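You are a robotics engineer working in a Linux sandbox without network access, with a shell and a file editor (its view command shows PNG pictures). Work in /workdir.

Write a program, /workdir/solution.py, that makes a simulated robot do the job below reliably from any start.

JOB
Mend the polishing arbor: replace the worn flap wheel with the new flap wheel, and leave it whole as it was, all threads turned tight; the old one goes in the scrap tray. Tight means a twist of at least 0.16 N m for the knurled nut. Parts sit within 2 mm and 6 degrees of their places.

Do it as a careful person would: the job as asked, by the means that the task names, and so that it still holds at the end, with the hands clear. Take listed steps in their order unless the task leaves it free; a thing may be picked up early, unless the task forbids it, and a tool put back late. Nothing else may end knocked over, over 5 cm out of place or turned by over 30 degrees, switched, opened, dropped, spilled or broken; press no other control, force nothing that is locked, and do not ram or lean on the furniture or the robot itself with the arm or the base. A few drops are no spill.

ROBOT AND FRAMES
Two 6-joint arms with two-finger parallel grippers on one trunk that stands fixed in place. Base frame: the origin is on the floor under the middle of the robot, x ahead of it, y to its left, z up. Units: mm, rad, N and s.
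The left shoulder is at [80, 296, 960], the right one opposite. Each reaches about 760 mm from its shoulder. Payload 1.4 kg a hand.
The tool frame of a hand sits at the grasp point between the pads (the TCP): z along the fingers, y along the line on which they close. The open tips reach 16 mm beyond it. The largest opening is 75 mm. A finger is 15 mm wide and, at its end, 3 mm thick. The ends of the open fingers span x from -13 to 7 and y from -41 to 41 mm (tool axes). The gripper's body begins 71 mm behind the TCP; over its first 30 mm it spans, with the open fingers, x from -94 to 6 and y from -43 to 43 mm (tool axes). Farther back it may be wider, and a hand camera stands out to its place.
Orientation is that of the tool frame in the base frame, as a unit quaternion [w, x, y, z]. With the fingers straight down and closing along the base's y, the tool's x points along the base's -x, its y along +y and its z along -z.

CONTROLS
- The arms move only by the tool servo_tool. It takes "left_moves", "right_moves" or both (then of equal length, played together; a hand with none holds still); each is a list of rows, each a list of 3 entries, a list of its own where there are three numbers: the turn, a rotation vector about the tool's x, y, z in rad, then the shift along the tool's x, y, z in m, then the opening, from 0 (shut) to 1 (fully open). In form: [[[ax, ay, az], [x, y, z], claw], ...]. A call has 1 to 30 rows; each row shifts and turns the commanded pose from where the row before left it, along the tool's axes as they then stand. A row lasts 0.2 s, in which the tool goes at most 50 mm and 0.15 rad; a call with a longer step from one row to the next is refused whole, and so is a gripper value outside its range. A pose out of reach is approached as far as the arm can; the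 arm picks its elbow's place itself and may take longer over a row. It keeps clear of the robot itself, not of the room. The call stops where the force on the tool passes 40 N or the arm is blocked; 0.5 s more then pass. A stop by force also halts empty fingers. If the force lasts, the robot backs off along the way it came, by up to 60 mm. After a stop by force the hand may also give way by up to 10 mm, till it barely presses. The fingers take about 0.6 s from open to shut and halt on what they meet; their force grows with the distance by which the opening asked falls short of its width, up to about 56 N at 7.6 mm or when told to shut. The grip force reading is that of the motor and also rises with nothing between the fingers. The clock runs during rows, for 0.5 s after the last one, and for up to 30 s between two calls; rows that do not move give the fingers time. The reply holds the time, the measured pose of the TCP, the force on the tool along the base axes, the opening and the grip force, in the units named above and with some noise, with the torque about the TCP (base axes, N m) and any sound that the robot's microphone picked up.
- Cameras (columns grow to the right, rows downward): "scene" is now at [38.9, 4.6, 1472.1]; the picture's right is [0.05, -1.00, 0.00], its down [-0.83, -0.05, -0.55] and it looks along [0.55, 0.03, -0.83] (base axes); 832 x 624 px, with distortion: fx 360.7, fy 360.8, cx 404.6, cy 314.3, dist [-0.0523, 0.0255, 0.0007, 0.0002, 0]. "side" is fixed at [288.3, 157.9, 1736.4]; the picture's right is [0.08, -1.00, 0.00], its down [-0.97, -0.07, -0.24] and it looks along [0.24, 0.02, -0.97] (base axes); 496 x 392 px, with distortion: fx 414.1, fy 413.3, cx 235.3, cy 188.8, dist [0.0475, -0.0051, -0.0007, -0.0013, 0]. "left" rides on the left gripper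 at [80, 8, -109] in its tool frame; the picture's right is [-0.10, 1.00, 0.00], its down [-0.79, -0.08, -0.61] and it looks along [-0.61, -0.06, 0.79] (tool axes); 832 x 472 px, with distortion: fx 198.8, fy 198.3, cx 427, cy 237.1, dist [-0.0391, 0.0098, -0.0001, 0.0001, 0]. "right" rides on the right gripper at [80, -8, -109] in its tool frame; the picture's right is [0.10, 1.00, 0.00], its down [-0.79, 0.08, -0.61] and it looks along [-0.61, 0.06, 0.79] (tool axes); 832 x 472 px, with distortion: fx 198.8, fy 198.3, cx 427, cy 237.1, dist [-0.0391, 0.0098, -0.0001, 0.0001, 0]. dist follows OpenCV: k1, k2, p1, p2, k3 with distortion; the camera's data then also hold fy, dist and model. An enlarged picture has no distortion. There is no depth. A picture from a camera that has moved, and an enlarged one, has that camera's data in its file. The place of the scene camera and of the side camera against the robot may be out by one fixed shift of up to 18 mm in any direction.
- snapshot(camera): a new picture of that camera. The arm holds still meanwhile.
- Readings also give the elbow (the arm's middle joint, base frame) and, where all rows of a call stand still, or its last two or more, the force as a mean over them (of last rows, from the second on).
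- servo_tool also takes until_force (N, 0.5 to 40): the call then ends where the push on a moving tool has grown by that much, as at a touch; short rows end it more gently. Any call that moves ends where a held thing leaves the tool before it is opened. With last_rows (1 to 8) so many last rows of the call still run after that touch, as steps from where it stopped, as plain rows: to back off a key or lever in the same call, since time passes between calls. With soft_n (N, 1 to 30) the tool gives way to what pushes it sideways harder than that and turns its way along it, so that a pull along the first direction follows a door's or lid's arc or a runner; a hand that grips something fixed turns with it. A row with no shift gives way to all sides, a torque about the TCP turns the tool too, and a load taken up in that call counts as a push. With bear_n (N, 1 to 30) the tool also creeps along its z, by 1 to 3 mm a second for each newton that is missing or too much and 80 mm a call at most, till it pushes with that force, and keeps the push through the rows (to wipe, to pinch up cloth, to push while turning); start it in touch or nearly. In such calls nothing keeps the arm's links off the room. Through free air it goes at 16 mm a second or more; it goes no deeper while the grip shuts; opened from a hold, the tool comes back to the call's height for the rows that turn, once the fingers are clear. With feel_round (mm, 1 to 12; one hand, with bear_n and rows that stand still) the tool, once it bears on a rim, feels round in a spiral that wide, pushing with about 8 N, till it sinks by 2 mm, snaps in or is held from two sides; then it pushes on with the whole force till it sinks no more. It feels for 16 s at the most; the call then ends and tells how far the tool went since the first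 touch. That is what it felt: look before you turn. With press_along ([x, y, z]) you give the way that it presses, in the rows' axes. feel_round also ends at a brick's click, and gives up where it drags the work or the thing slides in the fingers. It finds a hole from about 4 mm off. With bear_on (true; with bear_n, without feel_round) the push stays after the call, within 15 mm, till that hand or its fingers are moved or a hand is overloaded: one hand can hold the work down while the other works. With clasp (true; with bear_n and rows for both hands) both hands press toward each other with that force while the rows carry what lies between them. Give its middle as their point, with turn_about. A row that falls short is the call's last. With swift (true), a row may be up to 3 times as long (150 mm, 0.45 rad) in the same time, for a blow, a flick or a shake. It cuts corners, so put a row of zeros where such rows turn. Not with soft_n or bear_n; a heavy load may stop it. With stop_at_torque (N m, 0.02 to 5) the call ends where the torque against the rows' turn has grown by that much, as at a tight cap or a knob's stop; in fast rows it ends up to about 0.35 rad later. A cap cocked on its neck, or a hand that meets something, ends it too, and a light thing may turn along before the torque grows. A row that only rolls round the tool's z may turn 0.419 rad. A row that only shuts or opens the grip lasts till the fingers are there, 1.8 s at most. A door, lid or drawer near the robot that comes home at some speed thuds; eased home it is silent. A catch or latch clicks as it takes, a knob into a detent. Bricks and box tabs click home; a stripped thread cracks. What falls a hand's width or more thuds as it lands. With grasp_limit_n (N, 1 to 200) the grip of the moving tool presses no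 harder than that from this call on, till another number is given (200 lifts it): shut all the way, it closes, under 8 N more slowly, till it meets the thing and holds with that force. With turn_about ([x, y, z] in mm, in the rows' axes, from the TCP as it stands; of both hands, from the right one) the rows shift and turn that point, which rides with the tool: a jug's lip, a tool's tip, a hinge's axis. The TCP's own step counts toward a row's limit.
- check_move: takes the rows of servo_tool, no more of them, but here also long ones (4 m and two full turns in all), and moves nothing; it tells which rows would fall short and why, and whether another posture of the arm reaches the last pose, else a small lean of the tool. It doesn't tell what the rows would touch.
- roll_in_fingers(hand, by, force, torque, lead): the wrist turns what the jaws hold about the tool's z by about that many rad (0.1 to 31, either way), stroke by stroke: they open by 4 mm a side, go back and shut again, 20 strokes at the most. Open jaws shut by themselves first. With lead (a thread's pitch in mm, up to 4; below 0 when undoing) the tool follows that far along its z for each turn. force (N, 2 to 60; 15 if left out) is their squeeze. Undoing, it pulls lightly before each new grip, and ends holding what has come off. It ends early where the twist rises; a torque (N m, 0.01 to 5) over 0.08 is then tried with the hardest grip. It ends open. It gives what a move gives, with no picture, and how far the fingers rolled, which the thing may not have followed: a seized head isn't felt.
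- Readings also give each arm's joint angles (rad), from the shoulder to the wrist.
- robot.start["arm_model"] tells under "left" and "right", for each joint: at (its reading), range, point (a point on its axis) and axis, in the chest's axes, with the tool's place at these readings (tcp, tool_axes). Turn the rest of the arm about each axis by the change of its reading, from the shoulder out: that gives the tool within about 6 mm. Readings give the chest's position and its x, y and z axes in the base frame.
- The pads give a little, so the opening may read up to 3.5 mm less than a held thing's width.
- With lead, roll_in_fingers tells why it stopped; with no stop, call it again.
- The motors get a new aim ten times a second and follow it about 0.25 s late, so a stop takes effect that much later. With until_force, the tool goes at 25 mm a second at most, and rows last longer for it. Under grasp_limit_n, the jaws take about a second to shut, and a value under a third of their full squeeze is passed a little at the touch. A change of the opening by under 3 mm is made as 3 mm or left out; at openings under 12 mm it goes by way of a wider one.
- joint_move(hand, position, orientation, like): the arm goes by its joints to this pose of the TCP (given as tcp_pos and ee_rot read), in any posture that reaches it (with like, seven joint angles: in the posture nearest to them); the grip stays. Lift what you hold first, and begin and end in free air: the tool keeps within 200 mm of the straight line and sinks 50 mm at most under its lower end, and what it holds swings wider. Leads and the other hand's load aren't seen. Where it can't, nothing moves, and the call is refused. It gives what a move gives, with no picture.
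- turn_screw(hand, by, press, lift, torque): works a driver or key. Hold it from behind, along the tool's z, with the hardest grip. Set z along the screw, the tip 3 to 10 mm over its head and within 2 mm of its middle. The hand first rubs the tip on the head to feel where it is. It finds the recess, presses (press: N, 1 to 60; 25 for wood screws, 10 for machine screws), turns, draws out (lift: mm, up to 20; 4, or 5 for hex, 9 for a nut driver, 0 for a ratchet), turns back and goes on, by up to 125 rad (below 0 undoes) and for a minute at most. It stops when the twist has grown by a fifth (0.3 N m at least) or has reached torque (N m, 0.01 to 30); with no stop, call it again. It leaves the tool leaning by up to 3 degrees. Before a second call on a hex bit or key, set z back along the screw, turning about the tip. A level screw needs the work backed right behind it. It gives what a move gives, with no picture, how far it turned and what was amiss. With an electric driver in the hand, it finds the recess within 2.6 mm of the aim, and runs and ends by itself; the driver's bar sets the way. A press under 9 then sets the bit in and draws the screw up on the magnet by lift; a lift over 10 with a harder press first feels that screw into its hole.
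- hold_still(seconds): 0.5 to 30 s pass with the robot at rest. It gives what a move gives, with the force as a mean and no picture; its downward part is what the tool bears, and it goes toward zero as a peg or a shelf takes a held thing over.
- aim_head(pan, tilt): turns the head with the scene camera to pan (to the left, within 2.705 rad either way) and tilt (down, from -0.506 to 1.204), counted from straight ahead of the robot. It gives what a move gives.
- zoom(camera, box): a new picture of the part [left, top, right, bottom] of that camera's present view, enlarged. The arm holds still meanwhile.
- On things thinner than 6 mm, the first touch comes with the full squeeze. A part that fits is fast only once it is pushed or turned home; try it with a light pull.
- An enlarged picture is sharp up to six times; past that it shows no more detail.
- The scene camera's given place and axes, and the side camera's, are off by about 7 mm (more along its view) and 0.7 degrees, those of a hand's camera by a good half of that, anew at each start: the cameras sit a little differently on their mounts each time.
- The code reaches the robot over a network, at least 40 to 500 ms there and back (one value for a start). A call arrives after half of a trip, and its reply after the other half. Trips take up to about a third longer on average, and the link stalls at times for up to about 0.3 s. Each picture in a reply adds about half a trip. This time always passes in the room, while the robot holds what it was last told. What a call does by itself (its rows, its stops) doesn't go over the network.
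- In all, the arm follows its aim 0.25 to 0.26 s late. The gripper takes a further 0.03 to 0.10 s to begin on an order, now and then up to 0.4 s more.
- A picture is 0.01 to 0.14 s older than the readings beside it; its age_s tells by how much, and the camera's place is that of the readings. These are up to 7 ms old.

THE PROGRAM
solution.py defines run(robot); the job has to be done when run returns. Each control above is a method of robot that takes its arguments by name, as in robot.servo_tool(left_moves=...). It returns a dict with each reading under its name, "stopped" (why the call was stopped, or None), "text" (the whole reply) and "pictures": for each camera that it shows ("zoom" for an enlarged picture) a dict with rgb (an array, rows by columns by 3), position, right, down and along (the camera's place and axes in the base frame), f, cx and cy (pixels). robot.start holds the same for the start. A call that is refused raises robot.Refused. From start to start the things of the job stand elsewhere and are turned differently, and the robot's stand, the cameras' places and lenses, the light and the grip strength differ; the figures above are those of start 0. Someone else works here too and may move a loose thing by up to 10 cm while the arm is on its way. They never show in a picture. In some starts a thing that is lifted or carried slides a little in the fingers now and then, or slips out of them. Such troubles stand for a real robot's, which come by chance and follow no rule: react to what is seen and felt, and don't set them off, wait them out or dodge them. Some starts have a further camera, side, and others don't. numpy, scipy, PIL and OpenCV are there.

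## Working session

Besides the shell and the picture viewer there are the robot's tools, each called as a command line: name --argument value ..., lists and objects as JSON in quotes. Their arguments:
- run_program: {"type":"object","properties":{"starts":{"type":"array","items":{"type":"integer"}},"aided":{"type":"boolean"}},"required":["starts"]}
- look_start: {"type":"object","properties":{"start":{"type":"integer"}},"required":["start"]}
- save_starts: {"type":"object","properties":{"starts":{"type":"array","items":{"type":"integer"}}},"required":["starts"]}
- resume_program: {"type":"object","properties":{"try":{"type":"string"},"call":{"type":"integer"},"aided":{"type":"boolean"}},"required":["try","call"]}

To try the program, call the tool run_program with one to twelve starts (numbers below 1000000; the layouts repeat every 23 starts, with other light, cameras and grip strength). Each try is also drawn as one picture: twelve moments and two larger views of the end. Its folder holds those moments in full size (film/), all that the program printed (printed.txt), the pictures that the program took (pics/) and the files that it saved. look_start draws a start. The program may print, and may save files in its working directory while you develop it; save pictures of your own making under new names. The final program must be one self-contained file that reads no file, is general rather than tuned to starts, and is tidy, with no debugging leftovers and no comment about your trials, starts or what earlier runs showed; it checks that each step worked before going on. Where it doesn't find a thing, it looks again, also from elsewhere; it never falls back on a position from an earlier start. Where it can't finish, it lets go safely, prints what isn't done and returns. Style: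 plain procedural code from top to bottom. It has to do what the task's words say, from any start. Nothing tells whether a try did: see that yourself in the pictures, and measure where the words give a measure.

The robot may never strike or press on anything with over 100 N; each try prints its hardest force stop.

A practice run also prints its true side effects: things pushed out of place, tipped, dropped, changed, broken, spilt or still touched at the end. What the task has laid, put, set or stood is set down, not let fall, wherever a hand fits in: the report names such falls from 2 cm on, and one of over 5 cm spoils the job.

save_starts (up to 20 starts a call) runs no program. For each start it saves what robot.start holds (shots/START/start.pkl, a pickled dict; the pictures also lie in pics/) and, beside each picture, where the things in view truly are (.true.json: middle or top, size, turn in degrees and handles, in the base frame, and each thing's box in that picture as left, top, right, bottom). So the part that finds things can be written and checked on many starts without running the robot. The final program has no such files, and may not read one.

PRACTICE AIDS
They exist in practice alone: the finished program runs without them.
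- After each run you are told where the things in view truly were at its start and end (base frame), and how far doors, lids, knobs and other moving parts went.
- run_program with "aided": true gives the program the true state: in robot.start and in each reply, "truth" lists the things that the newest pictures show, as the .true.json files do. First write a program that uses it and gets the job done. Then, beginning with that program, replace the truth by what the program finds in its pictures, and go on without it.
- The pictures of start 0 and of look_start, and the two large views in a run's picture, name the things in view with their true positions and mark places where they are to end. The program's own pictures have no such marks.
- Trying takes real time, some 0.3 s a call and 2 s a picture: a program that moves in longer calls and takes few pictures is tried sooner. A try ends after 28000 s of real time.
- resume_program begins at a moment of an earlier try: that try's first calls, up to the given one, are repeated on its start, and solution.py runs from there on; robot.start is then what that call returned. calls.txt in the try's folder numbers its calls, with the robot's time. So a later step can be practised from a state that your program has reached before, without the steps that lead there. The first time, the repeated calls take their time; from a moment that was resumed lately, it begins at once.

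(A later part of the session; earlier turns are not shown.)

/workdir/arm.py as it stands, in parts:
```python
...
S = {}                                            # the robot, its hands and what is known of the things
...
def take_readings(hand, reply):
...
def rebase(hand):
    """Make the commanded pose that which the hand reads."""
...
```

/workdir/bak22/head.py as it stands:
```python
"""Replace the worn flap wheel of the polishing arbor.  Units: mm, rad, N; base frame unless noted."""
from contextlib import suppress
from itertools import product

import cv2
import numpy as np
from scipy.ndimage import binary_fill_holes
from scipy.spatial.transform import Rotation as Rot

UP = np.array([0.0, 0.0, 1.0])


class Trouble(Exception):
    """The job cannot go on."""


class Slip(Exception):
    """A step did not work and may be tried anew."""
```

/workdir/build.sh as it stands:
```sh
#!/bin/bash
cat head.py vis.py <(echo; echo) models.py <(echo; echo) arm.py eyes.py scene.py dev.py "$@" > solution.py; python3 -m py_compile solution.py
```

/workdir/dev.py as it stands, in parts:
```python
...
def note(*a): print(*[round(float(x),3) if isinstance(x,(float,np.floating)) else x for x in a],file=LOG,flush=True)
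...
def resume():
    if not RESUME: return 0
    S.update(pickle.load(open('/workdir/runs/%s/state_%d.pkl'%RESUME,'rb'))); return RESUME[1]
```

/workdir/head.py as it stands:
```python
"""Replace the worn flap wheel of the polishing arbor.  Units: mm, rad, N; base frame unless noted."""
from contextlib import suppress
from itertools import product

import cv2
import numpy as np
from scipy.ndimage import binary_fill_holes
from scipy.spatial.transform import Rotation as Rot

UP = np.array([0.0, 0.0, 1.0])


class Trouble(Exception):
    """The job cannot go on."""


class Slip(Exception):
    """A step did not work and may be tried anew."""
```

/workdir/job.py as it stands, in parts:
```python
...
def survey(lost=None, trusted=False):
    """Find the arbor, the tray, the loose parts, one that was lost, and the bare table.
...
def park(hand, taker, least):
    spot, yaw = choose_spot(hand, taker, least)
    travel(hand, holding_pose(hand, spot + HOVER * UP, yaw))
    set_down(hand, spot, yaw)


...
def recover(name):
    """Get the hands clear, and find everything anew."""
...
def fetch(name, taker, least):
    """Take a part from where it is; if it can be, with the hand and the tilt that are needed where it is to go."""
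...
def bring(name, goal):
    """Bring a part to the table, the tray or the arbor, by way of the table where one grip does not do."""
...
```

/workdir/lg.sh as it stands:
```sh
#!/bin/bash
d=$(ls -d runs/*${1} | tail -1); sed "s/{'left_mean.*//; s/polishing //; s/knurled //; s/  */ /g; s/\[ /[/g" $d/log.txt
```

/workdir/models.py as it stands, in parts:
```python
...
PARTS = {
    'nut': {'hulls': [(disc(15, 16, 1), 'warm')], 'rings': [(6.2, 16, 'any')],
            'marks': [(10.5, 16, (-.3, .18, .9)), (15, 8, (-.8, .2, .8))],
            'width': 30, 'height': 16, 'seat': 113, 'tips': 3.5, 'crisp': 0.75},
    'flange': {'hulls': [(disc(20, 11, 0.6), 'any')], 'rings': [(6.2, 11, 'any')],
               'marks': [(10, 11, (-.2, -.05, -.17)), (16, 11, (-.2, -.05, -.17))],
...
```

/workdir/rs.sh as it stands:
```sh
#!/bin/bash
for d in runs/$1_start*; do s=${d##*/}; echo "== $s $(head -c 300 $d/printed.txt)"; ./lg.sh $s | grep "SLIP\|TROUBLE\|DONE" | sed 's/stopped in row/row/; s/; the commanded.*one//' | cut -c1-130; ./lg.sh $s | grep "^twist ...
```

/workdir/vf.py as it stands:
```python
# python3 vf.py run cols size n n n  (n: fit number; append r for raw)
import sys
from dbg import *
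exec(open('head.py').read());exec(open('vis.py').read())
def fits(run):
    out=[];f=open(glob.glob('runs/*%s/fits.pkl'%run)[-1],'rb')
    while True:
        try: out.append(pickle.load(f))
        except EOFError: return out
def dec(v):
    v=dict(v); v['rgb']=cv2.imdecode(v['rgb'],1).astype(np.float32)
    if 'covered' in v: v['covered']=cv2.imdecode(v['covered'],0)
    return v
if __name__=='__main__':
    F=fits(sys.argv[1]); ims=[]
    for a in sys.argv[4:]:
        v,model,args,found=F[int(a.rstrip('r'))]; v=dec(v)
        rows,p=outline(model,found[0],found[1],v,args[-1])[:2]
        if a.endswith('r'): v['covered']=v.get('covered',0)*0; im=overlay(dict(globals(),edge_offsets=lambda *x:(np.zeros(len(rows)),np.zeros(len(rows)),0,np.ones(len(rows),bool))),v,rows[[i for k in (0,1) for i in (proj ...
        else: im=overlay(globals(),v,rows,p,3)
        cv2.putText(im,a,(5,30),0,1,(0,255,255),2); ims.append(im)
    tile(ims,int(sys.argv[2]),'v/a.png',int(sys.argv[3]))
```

```bash
cd /workdir && cat > sh.sh <<'E'
./lg.sh $1 | grep -v '^ \. \|fit#\|left \[\|^candidate\|^spot \[\|^tray\|^on arbor\|^sight\|^SURVEY\|^arbor\|^miss\|^held' | cut -c1-130 | awk '/^twist/{printf "%s ",$2;next} /^ truth nut.*arbor/{t=$0;next} /^nut rise/{printf "r%.1f/%.2f ",$3,$NF;next} {print}  END{print t}'
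E
bash sh.sh 028_start19 | head -70
```

```text
PICK left nut (np.float64(-0.5933388622264099), 0.44) t 604.5
 truth nut [391, 81, 748] y-137 t0;
 truth nut [389, 81, 799] y-137 t1;
PUT ON nut t 626.8
down [-0.55 -0.11 123.23] [0.75 0.13]
r10.3/0.87 SCREW t 666.8
r10.3/0.95 r10.5/0.89 r10.2/0.89 r10.0/0.94 r9.4/0.90 r8.9/0.85 r8.4/0.84 r7.9/0.78 r7.3/0.88 r6.7/0.89 r6.2/0.86 r6.4/0.86 r5.8/0.91 r5.4/0.90 r4.6/0.90 r4.4/0.82 r3.9/0.85 r3.2/0.90 r2.8/0.84 r2.2/0.82 0.0 -0.01 0.01 -0.01 -0.02 0.02 -0.02 0.01 -0.02 r1.7/0.86 -0.01 0.0 0.01 -0.03 0.01 0.04 0.06 0.15 0.24 r1.1/0.86 0.22 0.21 0.29 0.3 r1.2/0.81 TIGHT t 964.9
 truth nut [487, 46, 861] y-155 t0; arbor [487, 46, 804] y-113 t0;
```

```bash
cd /workdir && grep -n " 569\.3 s" runs/022_start19/calls.txt; cat > exp9.py <<'E'

RESUME=('022_start19',7)
def run(robot):
    S['robot']=robot; resume(); S['tipped']={}; left=S['hands'][0]
    for h in S['hands']:
        take_readings(h,robot.start); h['aim']=h['read']; rebase(h)
    survey('nut')
    hand=fetch('nut',left,0.7)
    name, foot, axis = hand['held']
    hand['held'] = name, foot + PARTS[name]['height'] * axis, -axis
    park(hand, hand, 0)
    bring('nut','arbor')
    survey()
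E
./build.sh job.py exp9.py
```

```text
336:336 569.3 s servo_tool
```

resume_program --try "022_start19" --call 336 --aided true

```text
start 19: the program crashed; ended at 598 s after 28 calls; force stops 0; side effects: none; picture: runs/029_start19/film.png
truly, at the start (base frame, mm): polishing arbor middle [488.0, 42.0, 804.0], turned -114.0 degrees; new flap wheel middle [460.0, 219.0, 755.0], turned -6.0 degrees; fleece wheel middle [488.0, 42.0, 832.0], turned -114.0 degrees; arbor flange middle [488.0, 42.0, 847.0], turned -114.0 degrees; knurled nut middle [488.0, 42.0, 861.0], turned -114.0 degrees; worn flap wheel middle [488.0, 42.0, 807.0], turned -114.0 degrees; scrap tray top [485.0, -260.0, 744.0], turned -90.0 degrees; scrap tray middle [485.0, -260.0, 757.0], turned -90.0 degrees; polishing compound bar middle [425.0, 430.0, 750.0], turned -79.0 degrees
truly, at the end (base frame, mm): polishing arbor middle [487.0, 45.0, 804.0], turned -108.0 degrees; new flap wheel middle [487.0, 45.0, 807.0], turned -43.0 degrees; fleece wheel middle [487.0, 45.0, 832.0], turned -108.0 degrees; arbor flange middle [487.0, 45.0, 847.0], turned -108.0 degrees; knurled nut middle [406.0, 55.0, 748.0], turned 172.0 degrees; worn flap wheel middle [493.0, -259.0, 759.0], turned -140.0 degrees; scrap tray top [485.0, -260.0, 744.0], turned -90.0 degrees; scrap tray middle [485.0, -260.0, 757.0], turned -90.0 degrees; leaflet middle [726.0, -1.0, 873.0], turned -99.0 degrees; polishing compound bar middle [425.0, 430.0, 750.0], turned -79.0 degrees; small flap wheel middle [505.0, -410.0, 750.0], turned -103.0 degrees
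Traceback (most recent call last):
  File "solution.py", line 1520, in run
    park(hand, hand, 0)
    ~~~~^^^^^^^^^^^^^^^
  File "solution.py", line 1153, in park
    travel(hand, holding_pose(hand, spot + HOVER * UP, yaw))
    ~~~~~~^^^^^^^^^^^^^^^^^^^^^^^^^^^^^^^^^^^^^^^^^^^^^^^^^^
  File "solution.py", line 868, in travel
    glide(hand, *way[1:], step=28)
    ~~~~~^^^^^^^^^^^^^^^^^^^^^^^^^
  File "solution.py", line 428, in glide
    play(hand, leading(hand, way[1:]))
    ~~~~^^^^^^^^^^^^^^^^^^^^^^^^^^^^^^
  File "solution.py", line 372, in play
    raise Slip(reply['stopped'])
<run_path>.Slip: stopped in row 7 (left hand): the held thing left the tool; the commanded pose is now the measured one
```

```bash
cd /workdir && bash sh.sh 029_start19 | head -80
```

```text
PICK left nut (np.float64(-0.8133103896623148), 0.7) t 576.1
 truth nut [372, -27, 748] y107 t0;
 truth nut [370, -25, 796] y107 t1;
```

```bash
cd /workdir && cat > exp9.py <<'E'

RESUME=('022_start19',7)
def run(robot):
    S['robot']=robot; resume(); S['tipped']={}; left=S['hands'][0]
    for h in S['hands']:
        take_readings(h,robot.start); h['aim']=h['read']; rebase(h)
    survey('nut')
    for _ in range(4):
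      try:
        if 'nut' in S['tipped']: break
        hand=fetch('nut',left,0.7)
        name, foot, axis = hand['held']
        hand['held'] = name, foot + PARTS[name]['height'] * axis, -axis
        park(hand, hand, 0)
        break
      except Slip as e:
        note('SLIP',e); recover('nut')
    bring('nut','arbor')
    survey()
E
./build.sh job.py exp9.py
```

```text
(no output)
```

resume_program --try "022_start19" --call 336 --aided true

```text
start 19: the program ran to its end; ended at 1096 s after 311 calls; force stops 0; side effects: none; picture: runs/030_start19/film.png
truly, at the start (base frame, mm): polishing arbor middle [488.0, 42.0, 804.0], turned -114.0 degrees; new flap wheel middle [460.0, 219.0, 755.0], turned -6.0 degrees; fleece wheel middle [488.0, 42.0, 832.0], turned -114.0 degrees; arbor flange middle [488.0, 42.0, 847.0], turned -114.0 degrees; knurled nut middle [488.0, 42.0, 861.0], turned -114.0 degrees; worn flap wheel middle [488.0, 42.0, 807.0], turned -114.0 degrees; scrap tray top [485.0, -260.0, 744.0], turned -90.0 degrees; scrap tray middle [485.0, -260.0, 757.0], turned -90.0 degrees; polishing compound bar middle [425.0, 430.0, 750.0], turned -79.0 degrees
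truly, at the end (base frame, mm): polishing arbor middle [486.0, 45.0, 804.0], turned -113.0 degrees; new flap wheel middle [486.0, 45.0, 807.0], turned -48.0 degrees; fleece wheel middle [486.0, 45.0, 832.0], turned -113.0 degrees; arbor flange middle [486.0, 45.0, 847.0], turned -113.0 degrees; knurled nut middle [486.0, 45.0, 861.0], turned 77.0 degrees; worn flap wheel middle [493.0, -259.0, 759.0], turned -140.0 degrees; scrap tray top [485.0, -260.0, 744.0], turned -90.0 degrees; polishing compound bar middle [425.0, 430.0, 750.0], turned -79.0 degrees; small flap wheel middle [505.0, -410.0, 750.0], turned -103.0 degrees; scrap tray middle [485.0, -260.0, 757.0], turned -90.0 degrees
```

```bash
cd /workdir && bash sh.sh 030_start19 | head -80
```

```text
PICK left nut (np.float64(-0.8133099520791177), 0.7) t 576.0
 truth nut [372, -27, 748] y107 t0;
 truth nut [370, -25, 796] y107 t1;
PUT nut [366.31 104.16 757.97] t 608.1
 truth nut [364, 111, 755] y-180 t90;
PICK TIPPED left nut (np.float64(-1.5404532539836513), 0.68) t 608.1
tipped [363.01 112.52 744.57] [-0.02 1. 0. ] 0.888
 truth nut [364, 111, 755] y-180 t90;
tipped [361.94 111.15 744.08] [-0.02 1. -0. ] 0.86
 truth nut [364, 111, 755] y-180 t90;
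PUT nut [368.52 109.11 742.53] t 637.7
 truth nut [376, 115, 748] y-97 t180;
PICK left nut (np.float64(-0.5512445249517286), 0.44) t 637.7
 truth nut [376, 115, 748] y-97 t180;
 truth nut [377, 116, 800] y-97 t179;
PUT ON nut t 654.6
down [-0.49 0.15 120.69] [0.93 -0.27]
r7.5/0.24 r0.8/0.89 SCREW t 695.0
r0.8/0.88 r0.7/0.89 r0.8/0.92 r0.9/0.92 TURN OVER 708.1
TAKE nut t 708.1
r0.8/0.95 r0.7/0.81 PUT nut [365.53 112.1 744.4 ] t 741.1
 truth nut [370, 117, 748] y-97 t180;
PICK left nut (np.float64(-0.6909232776950732), 0.7) t 741.1
 truth nut [370, 117, 748] y-97 t180;
 truth nut [369, 117, 801] y-97 t180;
PUT nut [366.92 103.71 758.76] t 760.2
 truth nut [364, 108, 755] y-179 t90;
PICK TIPPED left nut (np.float64(-1.5303041937716062), 0.68) t 760.2
tipped [363.07 109.63 744.88] [-0.05 1. 0. ] 0.871
 truth nut [364, 108, 755] y-179 t90;
tipped [361.37 107.26 743.98] [-0.02 1. -0. ] 0.842
 truth nut [364, 108, 755] y-179 t90;
PUT nut [367.32 110.92 741.88] t 785.1
 truth nut [376, 116, 748] y113 t0;
PICK left nut (np.float64(-0.2687372406861074), 0.44) t 785.1
 truth nut [376, 116, 748] y113 t0;
 truth nut [377, 115, 799] y113 t0;
PUT ON nut t 796.8
down [-0.76 0.06 123.26] [0.66 0.12]
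r10.1/0.86 SCREW t 831.3
r10.1/0.91 r10.3/0.88 r10.0/0.93 r10.0/0.96 r9.4/0.88 r9.0/0.86 r8.4/0.89 r7.8/0.89 r7.4/0.85 r6.8/0.93 r6.4/0.75 r5.9/0.85 r5.3/0.90 r4.8/0.91 r4.3/0.75 r3.8/0.71 r3.5/0.82 r2.9/0.89 r2.4/0.84 r1.9/0.81 0.01 0.01 0.01 0.03 0.07 0.04 0.06 0.01 0.03 r1.4/0.85 -0.01 0.04 0.03 0.0 0.06 0.02 -0.02 0.17 0.22 0.23 r0.9/0.85 0.22 0.22 0.27 0.15 0.37 r1.0/0.80 TIGHT t 1086.3
 truth nut [486, 45, 861] y78 t0; arbor [486, 45, 804] y-112 t0;
```

```bash
cd /workdir && ./build.sh job.py
```

```text
(no output)
```

run_program --starts '[200,201,202,203,204,205,206,207,208,209,210,211]'

```text
start 200: the program ran to its end; ended at 869 s after 443 calls; force stops 0; side effects: none; picture: runs/031_start200/film.png
truly, at the start (base frame, mm): polishing arbor middle [427.0, 203.0, 804.0], turned -51.0 degrees; new flap wheel middle [357.0, 375.0, 755.0], turned -53.0 degrees; fleece wheel middle [427.0, 203.0, 832.0], turned -51.0 degrees; arbor flange middle [427.0, 203.0, 847.0], turned -51.0 degrees; knurled nut middle [427.0, 203.0, 861.0], turned -51.0 degrees; worn flap wheel middle [427.0, 203.0, 807.0], turned -51.0 degrees; scrap tray top [435.0, -160.0, 744.0], turned -90.0 degrees; small flap wheel middle [455.0, -310.0, 750.0], turned -103.0 degrees; scrap tray middle [435.0, -160.0, 757.0], turned -90.0 degrees; polishing compound bar middle [375.0, 530.0, 750.0], turned -79.0 degrees; leaflet middle [656.0, 252.0, 873.0], turned -84.0 degrees; felt pad middle [485.0, -720.0, 746.0], turned -90.0 degrees
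truly, at the end (base frame, mm): polishing arbor middle [429.0, 202.0, 804.0], turned -51.0 degrees; new flap wheel middle [429.0, 202.0, 807.0], turned -76.0 degrees; fleece wheel middle [429.0, 202.0, 832.0], turned -59.0 degrees; arbor flange middle [429.0, 202.0, 847.0], turned -51.0 degrees; knurled nut middle [429.0, 202.0, 861.0], turned 79.0 degrees; worn flap wheel middle [442.0, -164.0, 759.0], turned -104.0 degrees; scrap tray top [435.0, -160.0, 744.0], turned -90.0 degrees; polishing compound bar middle [375.0, 530.0, 750.0], turned -79.0 degrees; small flap wheel middle [455.0, -310.0, 750.0], turned -103.0 degrees

start 201: the program ran to its end; ended at 987 s after 448 calls; force stops 0; side effects: none; picture: runs/031_start201/film.png
truly, at the start (base frame, mm): polishing arbor middle [496.0, 192.0, 804.0], turned -54.0 degrees; new flap wheel middle [387.0, 275.0, 755.0], turned -43.0 degrees; fleece wheel middle [496.0, 192.0, 832.0], turned -54.0 degrees; arbor flange middle [496.0, 192.0, 847.0], turned -54.0 degrees; knurled nut middle [496.0, 192.0, 861.0], turned -54.0 degrees; worn flap wheel middle [496.0, 192.0, 807.0], turned -54.0 degrees; scrap tray top [435.0, -260.0, 744.0], turned -90.0 degrees; polishing compound bar middle [375.0, 430.0, 750.0], turned -79.0 degrees; scrap tray middle [435.0, -260.0, 757.0], turned -90.0 degrees; leaflet middle [704.0, 168.0, 873.0], turned -82.0 degrees
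truly, at the end (base frame, mm): polishing arbor middle [497.0, 192.0, 804.0], turned -55.0 degrees; new flap wheel middle [498.0, 192.0, 807.0], turned -54.0 degrees; fleece wheel middle [498.0, 192.0, 832.0], turned -56.0 degrees; arbor flange middle [498.0, 192.0, 847.0], turned -55.0 degrees; knurled nut middle [497.0, 192.0, 861.0], turned 56.0 degrees; worn flap wheel middle [442.0, -258.0, 759.0], turned -113.0 degrees; scrap tray top [435.0, -260.0, 744.0], turned -90.0 degrees; polishing compound bar middle [375.0, 430.0, 750.0], turned -79.0 degrees; small flap wheel middle [455.0, -410.0, 750.0], turned -103.0 degrees; scrap tray middle [435.0, -260.0, 757.0], turned -90.0 degrees

start 202: the program ran to its end; ended at 806 s after 414 calls; force stops 0; side effects: none; picture: runs/031_start202/film.png
truly, at the start (base frame, mm): polishing arbor middle [393.0, 178.0, 804.0], turned -91.0 degrees; new flap wheel middle [454.0, 401.0, 755.0], turned 26.0 degrees; fleece wheel middle [393.0, 178.0, 832.0], turned -91.0 degrees; arbor flange middle [393.0, 178.0, 847.0], turned -91.0 degrees; knurled nut middle [393.0, 178.0, 861.0], turned -91.0 degrees; worn flap wheel middle [393.0, 178.0, 807.0], turned -91.0 degrees; scrap tray top [398.0, 18.0, 744.0], turned 24.0 degrees; small flap wheel middle [455.0, -360.0, 750.0], turned -103.0 degrees; polishing compound bar middle [375.0, 480.0, 750.0], turned -79.0 degrees; scrap tray middle [398.0, 18.0, 757.0], turned 24.0 degrees
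truly, at the end (base frame, mm): polishing arbor middle [393.0, 178.0, 804.0], turned -92.0 degrees; new flap wheel middle [393.0, 178.0, 807.0], turned -10.0 degrees; fleece wheel middle [393.0, 178.0, 832.0], turned -93.0 degrees; arbor flange middle [393.0, 178.0, 847.0], turned -93.0 degrees; knurled nut middle [393.0, 178.0, 861.0], turned 154.0 degrees; worn flap wheel middle [401.0, 14.0, 759.0], turned -110.0 degrees; scrap tray top [398.0, 18.0, 744.0], turned 24.0 degrees; polishing compound bar middle [375.0, 480.0, 750.0], turned -79.0 degrees; small flap wheel middle [455.0, -360.0, 750.0], turned -103.0 degrees

start 203: the program ran to its end; ended at 941 s after 463 calls; force stops 0; side effects: none; picture: runs/031_start203/film.png
truly, at the start (base frame, mm): polishing arbor middle [488.0, 42.0, 804.0], turned -114.0 degrees; new flap wheel middle [460.0, 219.0, 755.0], turned -6.0 degrees; fleece wheel middle [488.0, 42.0, 832.0], turned -114.0 degrees; arbor flange middle [488.0, 42.0, 847.0], turned -114.0 degrees; knurled nut middle [488.0, 42.0, 861.0], turned -114.0 degrees; worn flap wheel middle [488.0, 42.0, 807.0], turned -114.0 degrees; scrap tray top [485.0, -260.0, 744.0], turned -90.0 degrees; scrap tray middle [485.0, -260.0, 757.0], turned -90.0 degrees; polishing compound bar middle [425.0, 430.0, 750.0], turned -79.0 degrees; small flap wheel middle [505.0, -410.0, 750.0], turned -103.0 degrees
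truly, at the end (base frame, mm): polishing arbor middle [487.0, 44.0, 804.0], turned -115.0 degrees; new flap wheel middle [487.0, 43.0, 807.0], turned -35.0 degrees; fleece wheel middle [487.0, 43.0, 832.0], turned -116.0 degrees; arbor flange middle [487.0, 43.0, 847.0], turned -116.0 degrees; knurled nut middle [487.0, 44.0, 861.0], turned -1.0 degrees; worn flap wheel middle [491.0, -261.0, 759.0], turned -147.0 degrees; scrap tray top [485.0, -260.0, 744.0], turned -90.0 degrees; polishing compound bar middle [425.0, 430.0, 750.0], turned -79.0 degrees; small flap wheel middle [505.0, -410.0, 750.0], turned -103.0 degrees; scrap tray middle [485.0, -260.0, 757.0], turned -90.0 degrees

start 204: the program ran to its end; ended at 898 s after 449 calls; force stops 0; side effects: none; picture: runs/031_start204/film.png
truly, at the start (base frame, mm): polishing arbor middle [483.0, 41.0, 804.0], turned -61.0 degrees; new flap wheel middle [574.0, 138.0, 755.0], turned 94.0 degrees; fleece wheel middle [483.0, 41.0, 832.0], turned -61.0 degrees; arbor flange middle [483.0, 41.0, 847.0], turned -61.0 degrees; knurled nut middle [483.0, 41.0, 861.0], turned -61.0 degrees; worn flap wheel middle [483.0, 41.0, 807.0], turned -61.0 degrees; scrap tray top [435.0, -310.0, 744.0], turned -90.0 degrees; polishing compound bar middle [375.0, 380.0, 750.0], turned -79.0 degrees; scrap tray middle [435.0, -310.0, 757.0], turned -90.0 degrees
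truly, at the end (base frame, mm): polishing arbor middle [483.0, 41.0, 804.0], turned -61.0 degrees; new flap wheel middle [483.0, 41.0, 807.0], turned 78.0 degrees; fleece wheel middle [483.0, 41.0, 832.0], turned -62.0 degrees; arbor flange middle [483.0, 41.0, 847.0], turned -62.0 degrees; knurled nut middle [483.0, 41.0, 861.0], turned 50.0 degrees; worn flap wheel middle [434.0, -304.0, 759.0], turned -129.0 degrees; scrap tray top [435.0, -310.0, 744.0], turned -90.0 degrees; polishing compound bar middle [375.0, 380.0, 750.0], turned -79.0 degrees; small flap wheel middle [455.0, -460.0, 750.0], turned -103.0 degrees; scrap tray middle [435.0, -310.0, 757.0], turned -90.0 degrees

start 205: the program ran to its end; ended at 1006 s after 490 calls; force stops 0; side effects: none; picture: runs/031_start205/film.png
truly, at the start (base frame, mm): polishing arbor middle [503.0, 47.0, 804.0], turned -36.0 degrees; new flap wheel middle [597.0, 277.0, 755.0], turned 174.0 degrees; fleece wheel middle [503.0, 47.0, 832.0], turned -36.0 degrees; arbor flange middle [503.0, 47.0, 847.0], turned -36.0 degrees; knurled nut middle [503.0, 47.0, 861.0], turned -36.0 degrees; worn flap wheel middle [503.0, 47.0, 807.0], turned -36.0 degrees; scrap tray top [535.0, -310.0, 744.0], turned -90.0 degrees; polishing compound bar middle [475.0, 380.0, 750.0], turned -79.0 degrees; scrap tray middle [535.0, -310.0, 757.0], turned -90.0 degrees
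truly, at the end (base frame, mm): polishing arbor middle [503.0, 48.0, 804.0], turned -36.0 degrees; new flap wheel middle [503.0, 47.0, 807.0], turned 157.0 degrees; fleece wheel middle [503.0, 47.0, 832.0], turned -37.0 degrees; arbor flange middle [503.0, 47.0, 847.0], turned -37.0 degrees; knurled nut middle [503.0, 48.0, 861.0], turned -173.0 degrees; worn flap wheel middle [543.0, -304.0, 759.0], turned -122.0 degrees; scrap tray top [535.0, -310.0, 744.0], turned -90.0 degrees; polishing compound bar middle [475.0, 380.0, 750.0], turned -79.0 degrees; small flap wheel middle [555.0, -460.0, 750.0], turned -103.0 degrees

start 206: the program ran to its end; ended at 869 s after 435 calls; force stops 0; side effects: none; picture: runs/031_start206/film.png
truly, at the start (base frame, mm): polishing arbor middle [405.0, 185.0, 804.0], turned -53.0 degrees; new flap wheel middle [515.0, -71.0, 755.0], turned -69.0 degrees; fleece wheel middle [405.0, 185.0, 832.0], turned -53.0 degrees; arbor flange middle [405.0, 185.0, 847.0], turned -53.0 degrees; knurled nut middle [405.0, 185.0, 861.0], turned -53.0 degrees; worn flap wheel middle [405.0, 185.0, 807.0], turned -53.0 degrees; scrap tray top [435.0, -360.0, 744.0], turned -90.0 degrees; polishing compound bar middle [375.0, 330.0, 750.0], turned -79.0 degrees; scrap tray middle [435.0, -360.0, 757.0], turned -90.0 degrees
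truly, at the end (base frame, mm): polishing arbor middle [406.0, 186.0, 804.0], turned -58.0 degrees; new flap wheel middle [406.0, 186.0, 807.0], turned -53.0 degrees; fleece wheel middle [406.0, 186.0, 832.0], turned -58.0 degrees; arbor flange middle [406.0, 186.0, 847.0], turned -58.0 degrees; knurled nut middle [406.0, 186.0, 861.0], turned 71.0 degrees; worn flap wheel middle [439.0, -365.0, 759.0], turned 168.0 degrees; scrap tray top [435.0, -360.0, 744.0], turned -90.0 degrees; polishing compound bar middle [375.0, 330.0, 750.0], turned -79.0 degrees; small flap wheel middle [455.0, -510.0, 750.0], turned -103.0 degrees; scrap tray middle [435.0, -360.0, 757.0], turned -90.0 degrees

start 207: the program ran to its end; ended at 960 s after 442 calls; force stops 0; side effects: none; picture: runs/031_start207/film.png
truly, at the start (base frame, mm): polishing arbor middle [451.0, 165.0, 804.0], turned -92.0 degrees; new flap wheel middle [591.0, 58.0, 755.0], turned 146.0 degrees; fleece wheel middle [451.0, 165.0, 832.0], turned -92.0 degrees; arbor flange middle [451.0, 165.0, 847.0], turned -92.0 degrees; knurled nut middle [451.0, 165.0, 861.0], turned -92.0 degrees; worn flap wheel middle [451.0, 165.0, 807.0], turned -92.0 degrees; scrap tray top [535.0, -110.0, 744.0], turned -90.0 degrees; polishing compound bar middle [475.0, 580.0, 750.0], turned -79.0 degrees; scrap tray middle [535.0, -110.0, 757.0], turned -90.0 degrees; small flap wheel middle [555.0, -260.0, 750.0], turned -103.0 degrees
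truly, at the end (base frame, mm): polishing arbor middle [451.0, 165.0, 804.0], turned -90.0 degrees; new flap wheel middle [451.0, 165.0, 807.0], turned 142.0 degrees; fleece wheel middle [451.0, 165.0, 832.0], turned -92.0 degrees; arbor flange middle [451.0, 165.0, 847.0], turned -91.0 degrees; knurled nut middle [451.0, 165.0, 861.0], turned 46.0 degrees; worn flap wheel middle [537.0, -111.0, 759.0], turned -132.0 degrees; scrap tray top [535.0, -110.0, 744.0], turned -90.0 degrees; polishing compound bar middle [475.0, 580.0, 750.0], turned -79.0 degrees

start 208: the program ran to its end; ended at 2096 s after 1296 calls; force stops 0; side effects: none; picture: runs/031_start208/film.png
truly, at the start (base frame, mm): polishing arbor middle [423.0, 26.0, 804.0], turned -60.0 degrees; new flap wheel middle [448.0, 157.0, 755.0], turned -41.0 degrees; fleece wheel middle [423.0, 26.0, 832.0], turned -60.0 degrees; arbor flange middle [423.0, 26.0, 847.0], turned -60.0 degrees; knurled nut middle [423.0, 26.0, 861.0], turned -60.0 degrees; worn flap wheel middle [423.0, 26.0, 807.0], turned -60.0 degrees; scrap tray top [598.0, -124.0, 744.0], turned -45.0 degrees; leaflet middle [575.0, 290.0, 873.0], turned -41.0 degrees; scrap tray middle [598.0, -124.0, 757.0], turned -45.0 degrees
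truly, at the end (base frame, mm): polishing arbor middle [422.0, 26.0, 804.0], turned -58.0 degrees; new flap wheel middle [448.0, 140.0, 755.0], turned -66.0 degrees; fleece wheel middle [328.0, 221.0, 750.0], turned -69.0 degrees; arbor flange middle [322.0, 123.0, 745.0], turned -63.0 degrees; knurled nut middle [288.0, 30.0, 748.0], turned 124.0 degrees; worn flap wheel middle [603.0, -121.0, 759.0], turned -97.0 degrees; scrap tray top [598.0, -124.0, 744.0], turned -45.0 degrees; dust mask middle [315.0, 682.0, 772.0], turned -25.0 degrees; leaflet middle [575.0, 290.0, 873.0], turned -41.0 degrees
Stopped: the new wheel does not get to the arbor. Not done: new wheel to the arbor, fleece wheel to the arbor, flange to the arbor, nut to the arbor.

start 209: the program ran to its end; ended at 893 s after 460 calls; force stops 0; side effects: none; picture: runs/031_start209/film.png
truly, at the start (base frame, mm): polishing arbor middle [527.0, 174.0, 804.0], turned -69.0 degrees; new flap wheel middle [409.0, 75.0, 755.0], turned 91.0 degrees; fleece wheel middle [527.0, 174.0, 832.0], turned -69.0 degrees; arbor flange middle [527.0, 174.0, 847.0], turned -69.0 degrees; knurled nut middle [527.0, 174.0, 861.0], turned -69.0 degrees; worn flap wheel middle [527.0, 174.0, 807.0], turned -69.0 degrees; scrap tray top [435.0, -210.0, 744.0], turned -90.0 degrees; scrap tray middle [435.0, -210.0, 757.0], turned -90.0 degrees; polishing compound bar middle [375.0, 480.0, 750.0], turned -79.0 degrees; leaflet middle [728.0, 163.0, 873.0], turned -92.0 degrees; small flap wheel middle [455.0, -360.0, 750.0], turned -103.0 degrees
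truly, at the end (base frame, mm): polishing arbor middle [524.0, 176.0, 804.0], turned -65.0 degrees; new flap wheel middle [525.0, 176.0, 807.0], turned 106.0 degrees; fleece wheel middle [525.0, 176.0, 832.0], turned -66.0 degrees; arbor flange middle [525.0, 176.0, 847.0], turned -66.0 degrees; knurled nut middle [524.0, 176.0, 861.0], turned 32.0 degrees; worn flap wheel middle [455.0, -208.0, 759.0], turned -115.0 degrees; scrap tray top [435.0, -210.0, 744.0], turned -90.0 degrees; polishing compound bar middle [375.0, 480.0, 750.0], turned -79.0 degrees; small flap wheel middle [455.0, -360.0, 750.0], turned -103.0 degrees; scrap tray middle [435.0, -210.0, 757.0], turned -90.0 degrees

start 210: the program ran to its end; ended at 882 s after 436 calls; force stops 0; side effects: none; picture: runs/031_start210/film.png
truly, at the start (base frame, mm): polishing arbor middle [411.0, 62.0, 804.0], turned -125.0 degrees; new flap wheel middle [550.0, 21.0, 755.0], turned -49.0 degrees; fleece wheel middle [411.0, 62.0, 832.0], turned -125.0 degrees; arbor flange middle [411.0, 62.0, 847.0], turned -125.0 degrees; knurled nut middle [411.0, 62.0, 861.0], turned -125.0 degrees; worn flap wheel middle [411.0, 62.0, 807.0], turned -125.0 degrees; scrap tray top [476.0, -125.0, 744.0], turned -46.0 degrees; scrap tray middle [476.0, -125.0, 757.0], turned -46.0 degrees; small flap wheel middle [138.0, -364.0, 750.0], turned -148.0 degrees; leaflet middle [626.0, -306.0, 873.0], turned -139.0 degrees
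truly, at the end (base frame, mm): polishing arbor middle [413.0, 63.0, 804.0], turned -126.0 degrees; new flap wheel middle [413.0, 63.0, 807.0], turned -39.0 degrees; fleece wheel middle [413.0, 63.0, 832.0], turned -126.0 degrees; arbor flange middle [413.0, 63.0, 847.0], turned -126.0 degrees; knurled nut middle [413.0, 63.0, 861.0], turned 111.0 degrees; worn flap wheel middle [478.0, -117.0, 759.0], turned 133.0 degrees; scrap tray top [476.0, -125.0, 744.0], turned -46.0 degrees; small flap wheel middle [138.0, -364.0, 750.0], turned -148.0 degrees

start 211: the program ran to its end; ended at 1415 s after 680 calls; force stops 0; side effects: none; picture: runs/031_start211/film.png
truly, at the start (base frame, mm): polishing arbor middle [482.0, 94.0, 804.0], turned -124.0 degrees; new flap wheel middle [358.0, 45.0, 755.0], turned -12.0 degrees; fleece wheel middle [482.0, 94.0, 832.0], turned -124.0 degrees; arbor flange middle [482.0, 94.0, 847.0], turned -124.0 degrees; knurled nut middle [482.0, 94.0, 861.0], turned -124.0 degrees; worn flap wheel middle [482.0, 94.0, 807.0], turned -124.0 degrees; scrap tray top [435.0, -310.0, 744.0], turned -90.0 degrees; polishing compound bar middle [375.0, 380.0, 750.0], turned -79.0 degrees; scrap tray middle [435.0, -310.0, 757.0], turned -90.0 degrees
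truly, at the end (base frame, mm): polishing arbor middle [483.0, 96.0, 804.0], turned -123.0 degrees; new flap wheel middle [483.0, 96.0, 807.0], turned 1.0 degrees; fleece wheel middle [483.0, 96.0, 832.0], turned -120.0 degrees; arbor flange middle [483.0, 96.0, 847.0], turned -122.0 degrees; knurled nut middle [483.0, 96.0, 861.0], turned 5.0 degrees; worn flap wheel middle [444.0, -307.0, 759.0], turned 166.0 degrees; scrap tray top [435.0, -310.0, 744.0], turned -90.0 degrees; polishing compound bar middle [375.0, 380.0, 750.0], turned -79.0 degrees; small flap wheel middle [455.0, -460.0, 750.0], turned -103.0 degrees; scrap tray middle [435.0, -310.0, 757.0], turned -90.0 degrees
```

```bash
cd /workdir; ./rs.sh 031 | cut -c1-150
```

```text
== 031_start200 
DONE t 863.5
0.17 0.22 0.28 0.21 0.23 0.32 dragged 0.462
== 031_start201 
DONE t 979.3
-0.01 0.14 0.23 0.17 0.32 0.29 dragged 0.313
== 031_start202 
DONE t 801.9
0.12 0.18 0.16 0.27 0.27 0.27 dragged 0.406
== 031_start203 
DONE t 935.3
0.15 0.24 0.23 0.24 0.24 0.31 dragged 0.581
== 031_start204 
DONE t 891.9
-0.02 0.05 0.22 0.24 0.26 0.27 dragged 0.422
== 031_start205 
SLIP new wheel a thing is not where it was t 473.4
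DONE t 999.8
0.02 0.15 0.21 0.22 0.25 0.3 dragged 0.542
== 031_start206 
DONE t 862.6
0.15 0.2 0.24 0.28 0.22 0.31 dragged 0.602
== 031_start207 
DONE t 951.5
0.03 0.01 0.02 0.23 0.28 0.26 dragged 0.361
== 031_start208 Stopped: the new wheel does not get to the arbor. Not done: new wheel to the arbor, fleece wheel to the arbor, flange to the arbor, nu
SLIP new wheel the new wheel does not go onto the shaft t 484.4
SLIP new wheel the new wheel does not go onto the shaft t 617.0
SLIP new wheel the new wheel does not go onto the shaft t 750.5
SLIP new wheel the new wheel does not go onto the shaft t 850.0
SLIP new wheel the new wheel does not go onto the shaft t 957.9
SLIP new wheel the new wheel does not go onto the shaft t 1072.0
SLIP new wheel the new wheel does not go onto the shaft t 1157.4
SLIP new wheel the new wheel does not go onto the shaft t 1269.1
SLIP new wheel the new wheel does not go onto the shaft t 1365.1
SLIP new wheel the new wheel does not go onto the shaft t 1481.9
SLIP new wheel the new wheel does not go onto the shaft t 1594.0
SLIP new wheel the new wheel does not go onto the shaft t 1703.1
SLIP new wheel the new wheel does not go onto the shaft t 1799.9
SLIP new wheel the new wheel does not go onto the shaft t 1929.1
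SLIP new wheel the new wheel does not go onto the shaft t 2077.0
TROUBLE the new wheel does not get to the arbor t 2077.0
dragged 
== 031_start209 
DONE t 888.6
0.13 0.25 0.17 0.28 0.29 0.26 dragged 0.358
== 031_start210 
DONE t 876.0
-0.03 0.07 0.14 0.28 0.2 0.28 dragged 0.236
== 031_start211 
SLIP new wheel the new wheel does not go onto the shaft t 609.5
SLIP new wheel the new wheel does not go onto the shaft t 718.3
SLIP new wheel the new wheel does not go onto the shaft t 840.8
DONE t 1407.5
0.065 0.195 0.165 0.235 0.345 0.335 dragged 0.523
```

View /workdir/runs/031_start208/film.png

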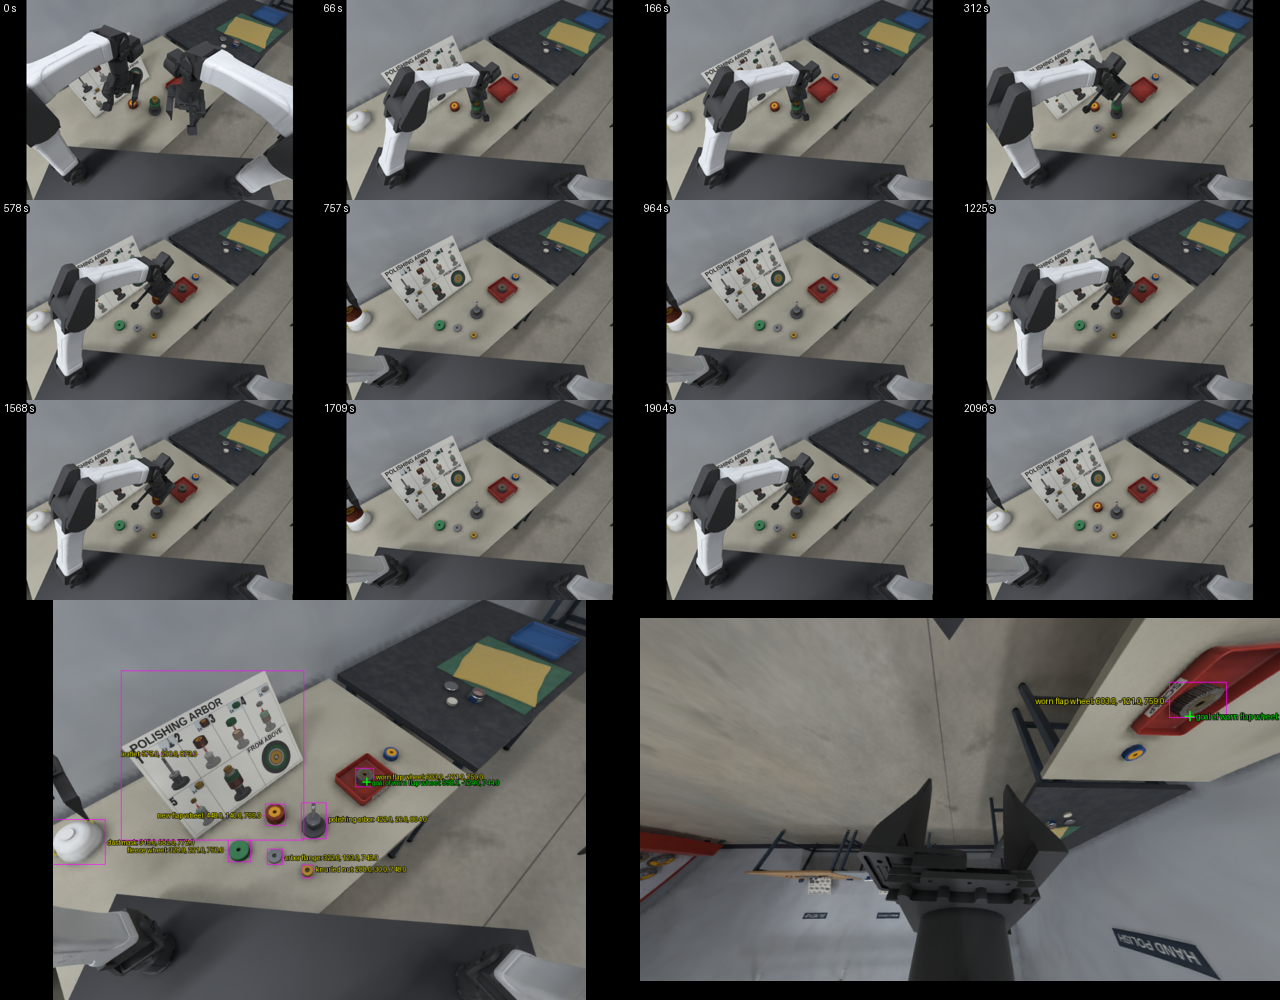

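```bash
cd /workdir && for s in 208 211; do echo == $s; ./lg.sh 031_start$s | awk '/^PICK left new/{f=1} f' | grep -v '^ \. \|left \[\|^candidate\|^spot \[\|^tray\|^sight\|fit#' | cut -c1-100 | head -36; done
```

```text
== 208
PICK left new wheel (np.float64(-0.23258765936702386), 0.44) t 390.9
held new wheel [6.58 -0.12 22.53] [-0.46 0. -0.89] 0.546
PUT ON new wheel t 408.9
held new wheel [6.48 -0.11 22.65] [-0.46 0. -0.89] 0.514
arbor [424.2 10.87 747.92] skew [1.76 -1.81 0.07]
held new wheel [6.4 -0.13 22.74] [-0.46 0. -0.89] 0.562
arbor [424.49 12.79 747.44] skew [1.99 -1.61 0.06]
miss [-0.3 -1.78 131.43] [0.71 -0.68]
held new wheel [6.59 -0.15 22.25] [-0.46 0.01 -0.89] 0.56
arbor [424.82 13.06 747.39] skew [1.89 -1.7 0.06]
miss [-1.07 -0.48 133.26] [0.68 -0.48]
held new wheel [6.54 -0.16 22.42] [-0.46 0.01 -0.89] 0.538
arbor [425.17 13.43 747.62] skew [2. -1.73 0.06]
miss [-0.33 -0.74 132.5 ] [0.71 -0.5 ]
arbor [424.22 12.47 747.34] skew [1.8 -1.64 0.06]
held new wheel [6.52 -0.04 22.33] [-0.46 0. -0.89] 0.591
down [3.63 -1.78 127.99] [-0.85 0.41]
held new wheel [6.55 -0.15 22.39] [-0.46 0.01 -0.89] 0.553
arbor [424.35 12.25 747.7 ] skew [1.95 -1.62 0.06]
miss [-0.31 -0.12 132.15] [0.41 -0.56]
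arbor [424.77 12.88 747.32] skew [1.9 -1.78 0.07]
held new wheel [6.49 -0.16 22.54] [-0.46 0.01 -0.89] 0.529
down [1.31 -1.5 127.73] [-0.57 0.35]
held new wheel [6.58 -0.17 22.24] [-0.46 0.01 -0.89] 0.56
arbor [424.09 12.09 747.27] skew [1.92 -1.63 0.06]
miss [0.15 0.82 133.1 ] [0.63 -0.34]
arbor [424.01 12.12 747.05] skew [1.86 -1.71 0.07]
held new wheel [6.38 -0.2 22.2 ] [-0.45 0.01 -0.89] 0.56
down [2.94 -1.98 128.27] [-1.22 1.03]
held new wheel [6.8 -0.17 21.94] [-0.46 0.01 -0.89] 0.58
arbor [424.71 12.42 747.58] skew [1.93 -1.67 0.06]
miss [-0.49 0.34 131.09] [0.56 -0.38]
arbor [424.45 12.67 746.95] skew [1.85 -1.74 0.07]
held new wheel [6.49 -0.19 22.56] [-0.46 0.01 -0.89] 0.548
down [3.72 -2.93 127.91] [-0.74 0.69]
SLIP new wheel the new wheel does not go onto the shaft t 484.4
== 211
PICK left new wheel (np.float64(-0.6881446999684673), 0.44) t 449.5
held new wheel [9.01 -0.09 21.37] [-0.43 0. -0.9 ] 0.606
PUT ON new wheel t 471.3
held new wheel [8.78 -0.03 21.77] [-0.43 -0. -0.9 ] 0.548
arbor [482.8 102.67 734.69] skew [-0.77 -2.77 0. ]
held new wheel [6.95 -0.87 24.42] [-0.39 -0. -0.92] 0.476
arbor [482.76 102.04 735.05] skew [-0.77 -2.56 0.01]
miss [-0.77 0.7 132.3 ] [0.9 -0.51]
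held new wheel [8.63 -0.16 21.92] [-0.42 0. -0.91] 0.524
arbor [482.67 101.7 734.6 ] skew [-0.66 -2.56 0. ]
miss [-0.01 0.65 132.67] [0.86 -0.43]
arbor [482.49 101.76 734.27] skew [-0.58 -2.53 0. ]
held new wheel [6.93 -0.86 24.41] [-0.39 -0. -0.92] 0.495
down [2.96 -2.69 121.16] [-1.89 0.5 ]
held new wheel [7.01 -0.77 24.3 ] [-0.39 -0.01 -0.92] 0.455
arbor [482.85 102.48 734.84] skew [-0.69 -2.65 0. ]
miss [-0.6 -0.33 132.43] [0.42 -0.19]
arbor [482.61 102.53 734.83] skew [-0.71 -2.59 0. ]
held new wheel [7.15 -0.74 24.11] [-0.39 -0.01 -0.92] 0.474
down [2.65 -2.09 122.81] [-0.21 0.23]
held new wheel [8.59 -0.17 21.95] [-0.42 0. -0.91] 0.514
arbor [482.31 101.03 734.35] skew [-0.58 -2.59 0. ]
miss [-0.62 1.55 133.41] [0.86 -0.31]
held new wheel [8.57 -0.19 21.99] [-0.42 0. -0.91] 0.5
arbor [482.47 101.8 734.41] skew [-0.65 -2.53 0. ]
miss [-0.18 -1.2 133.13] [0.66 -0.13]
held new wheel [6.87 -0.87 24.5 ] [-0.39 -0. -0.92] 0.486
arbor [482.85 102.43 735.17] skew [-0.67 -2.62 0. ]
miss [-0.92 -0.58 133.15] [0.51 -0.19]
held new wheel [8.57 -0.2 21.97] [-0.42 0. -0.91] 0.553
arbor [482.63 101.57 734.27] skew [-0.73 -2.6 0. ]
miss [-0.06 0.97 132.18] [0.89 -0.28]
arbor [482.26 101.6 734.48] skew [-0.65 -2.47 0. ]
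held new wheel [7.34 -0.62 23.86] [-0.39 -0.01 -0.92] 0.457
down [2.52 -2.24 119.88] [-1.83 0.07]
held new wheel [7. -0.78 24.3 ] [-0.39 -0.01 -0.92] 0.502
```

```bash
cd /workdir && ./lg.sh 031_start208 | awk '/^PUT ON new/{f=1} f' | grep 'fit#\|^miss\|^down\|^ \. ' | cut -c1-130 | sed -n 1,62p | awk '/fit#/{last=$0; n=$1; printf "%s(%s) ", $1,$NF; next} {print ""; print}'
```

```text
fit#189(0.51) fit#190(0.514) fit#191(0.524) fit#192(0.514) fit#193(0.44) fit#194(0.505) fit#195(0.274) fit#196(0.306) fit#197(0.447) fit#198(0.51) fit#199(0.184) fit#200(0.244) fit#201(0.254) fit#202(0.261) 
 . 412.8 l [413.8 19.5 909.6] lag [1.2 2.8 3.5] [-0.1 -0.5 0.7] w 54.7 F [-2.5 2.3 0.3] M [0.01 0.03 0.06] 
fit#203(0.821) fit#204(0.818) fit#205(0.553) fit#206(0.553) fit#207(0.553) fit#208(0.553) fit#209(0.442) fit#210(0.558) fit#211(0.322) fit#212(0.31) fit#213(0.507) fit#214(0.562) fit#215(0.183) fit#216(0.258) fit#217(0.266) fit#218(0.29) 
 . 417.4 l [418.2 15.9 902.2] lag [-2.3 2. -1.9] [0.3 0.5 0.1] w 54.7 F [0.2 0.4 0.4] M [0.02 0.02 -0.01] 

 . 420.1 l [419.7 14.6 902.6] lag [-2.5 2.2 -2.8] [0.5 0.6 0.1] w 54.7 F [0.3 0.3 -1.4] M [-0.02 -0.02 0. ] 

 . 423.0 l [421. 12.5 903.9] lag [-1.7 0.6 -2.5] [0.3 0.4 -0.2] w 54.7 F [3. -2.2 0. ] M [0.05 0.03 0.01] 

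 . 425.8 l [420.8 13.7 902.1] lag [-1.6 0.9 -4.4] [0.4 0.5 0.1] w 54.7 F [1.2 -0.6 -0.5] M [0.05 0.02 0.03] 
fit#219(0.815) fit#220(0.815) 
miss [-0.3 -1.78 131.43] [0.71 -0.68]
fit#221(0.556) fit#222(0.56) fit#223(0.575) fit#224(0.56) fit#225(0.502) fit#226(0.502) fit#227(0.224) fit#228(0.201) fit#229(0.407) fit#230(0.488) fit#231(0.207) fit#232(0.25) fit#233(0.292) fit#234(0.281) 
 . 430.1 l [420.6 15.1 903.5] lag [-2.2 0.5 -3.6] [0.6 0.8 -0.2] w 54.7 F [-2.8 1.3 -1.6] M [-0.09 -0.04 0. ] 
fit#235(0.787) fit#236(0.79) 
miss [-1.07 -0.48 133.26] [0.68 -0.48]
fit#237(0.538) fit#238(0.538) fit#239(0.531) fit#240(0.538) fit#241(0.512) fit#242(0.517) 
```

```bash
cd /workdir && python3 vf.py 031_start208 2 640 222 222r 236 236r
```

```text
(no output)
```

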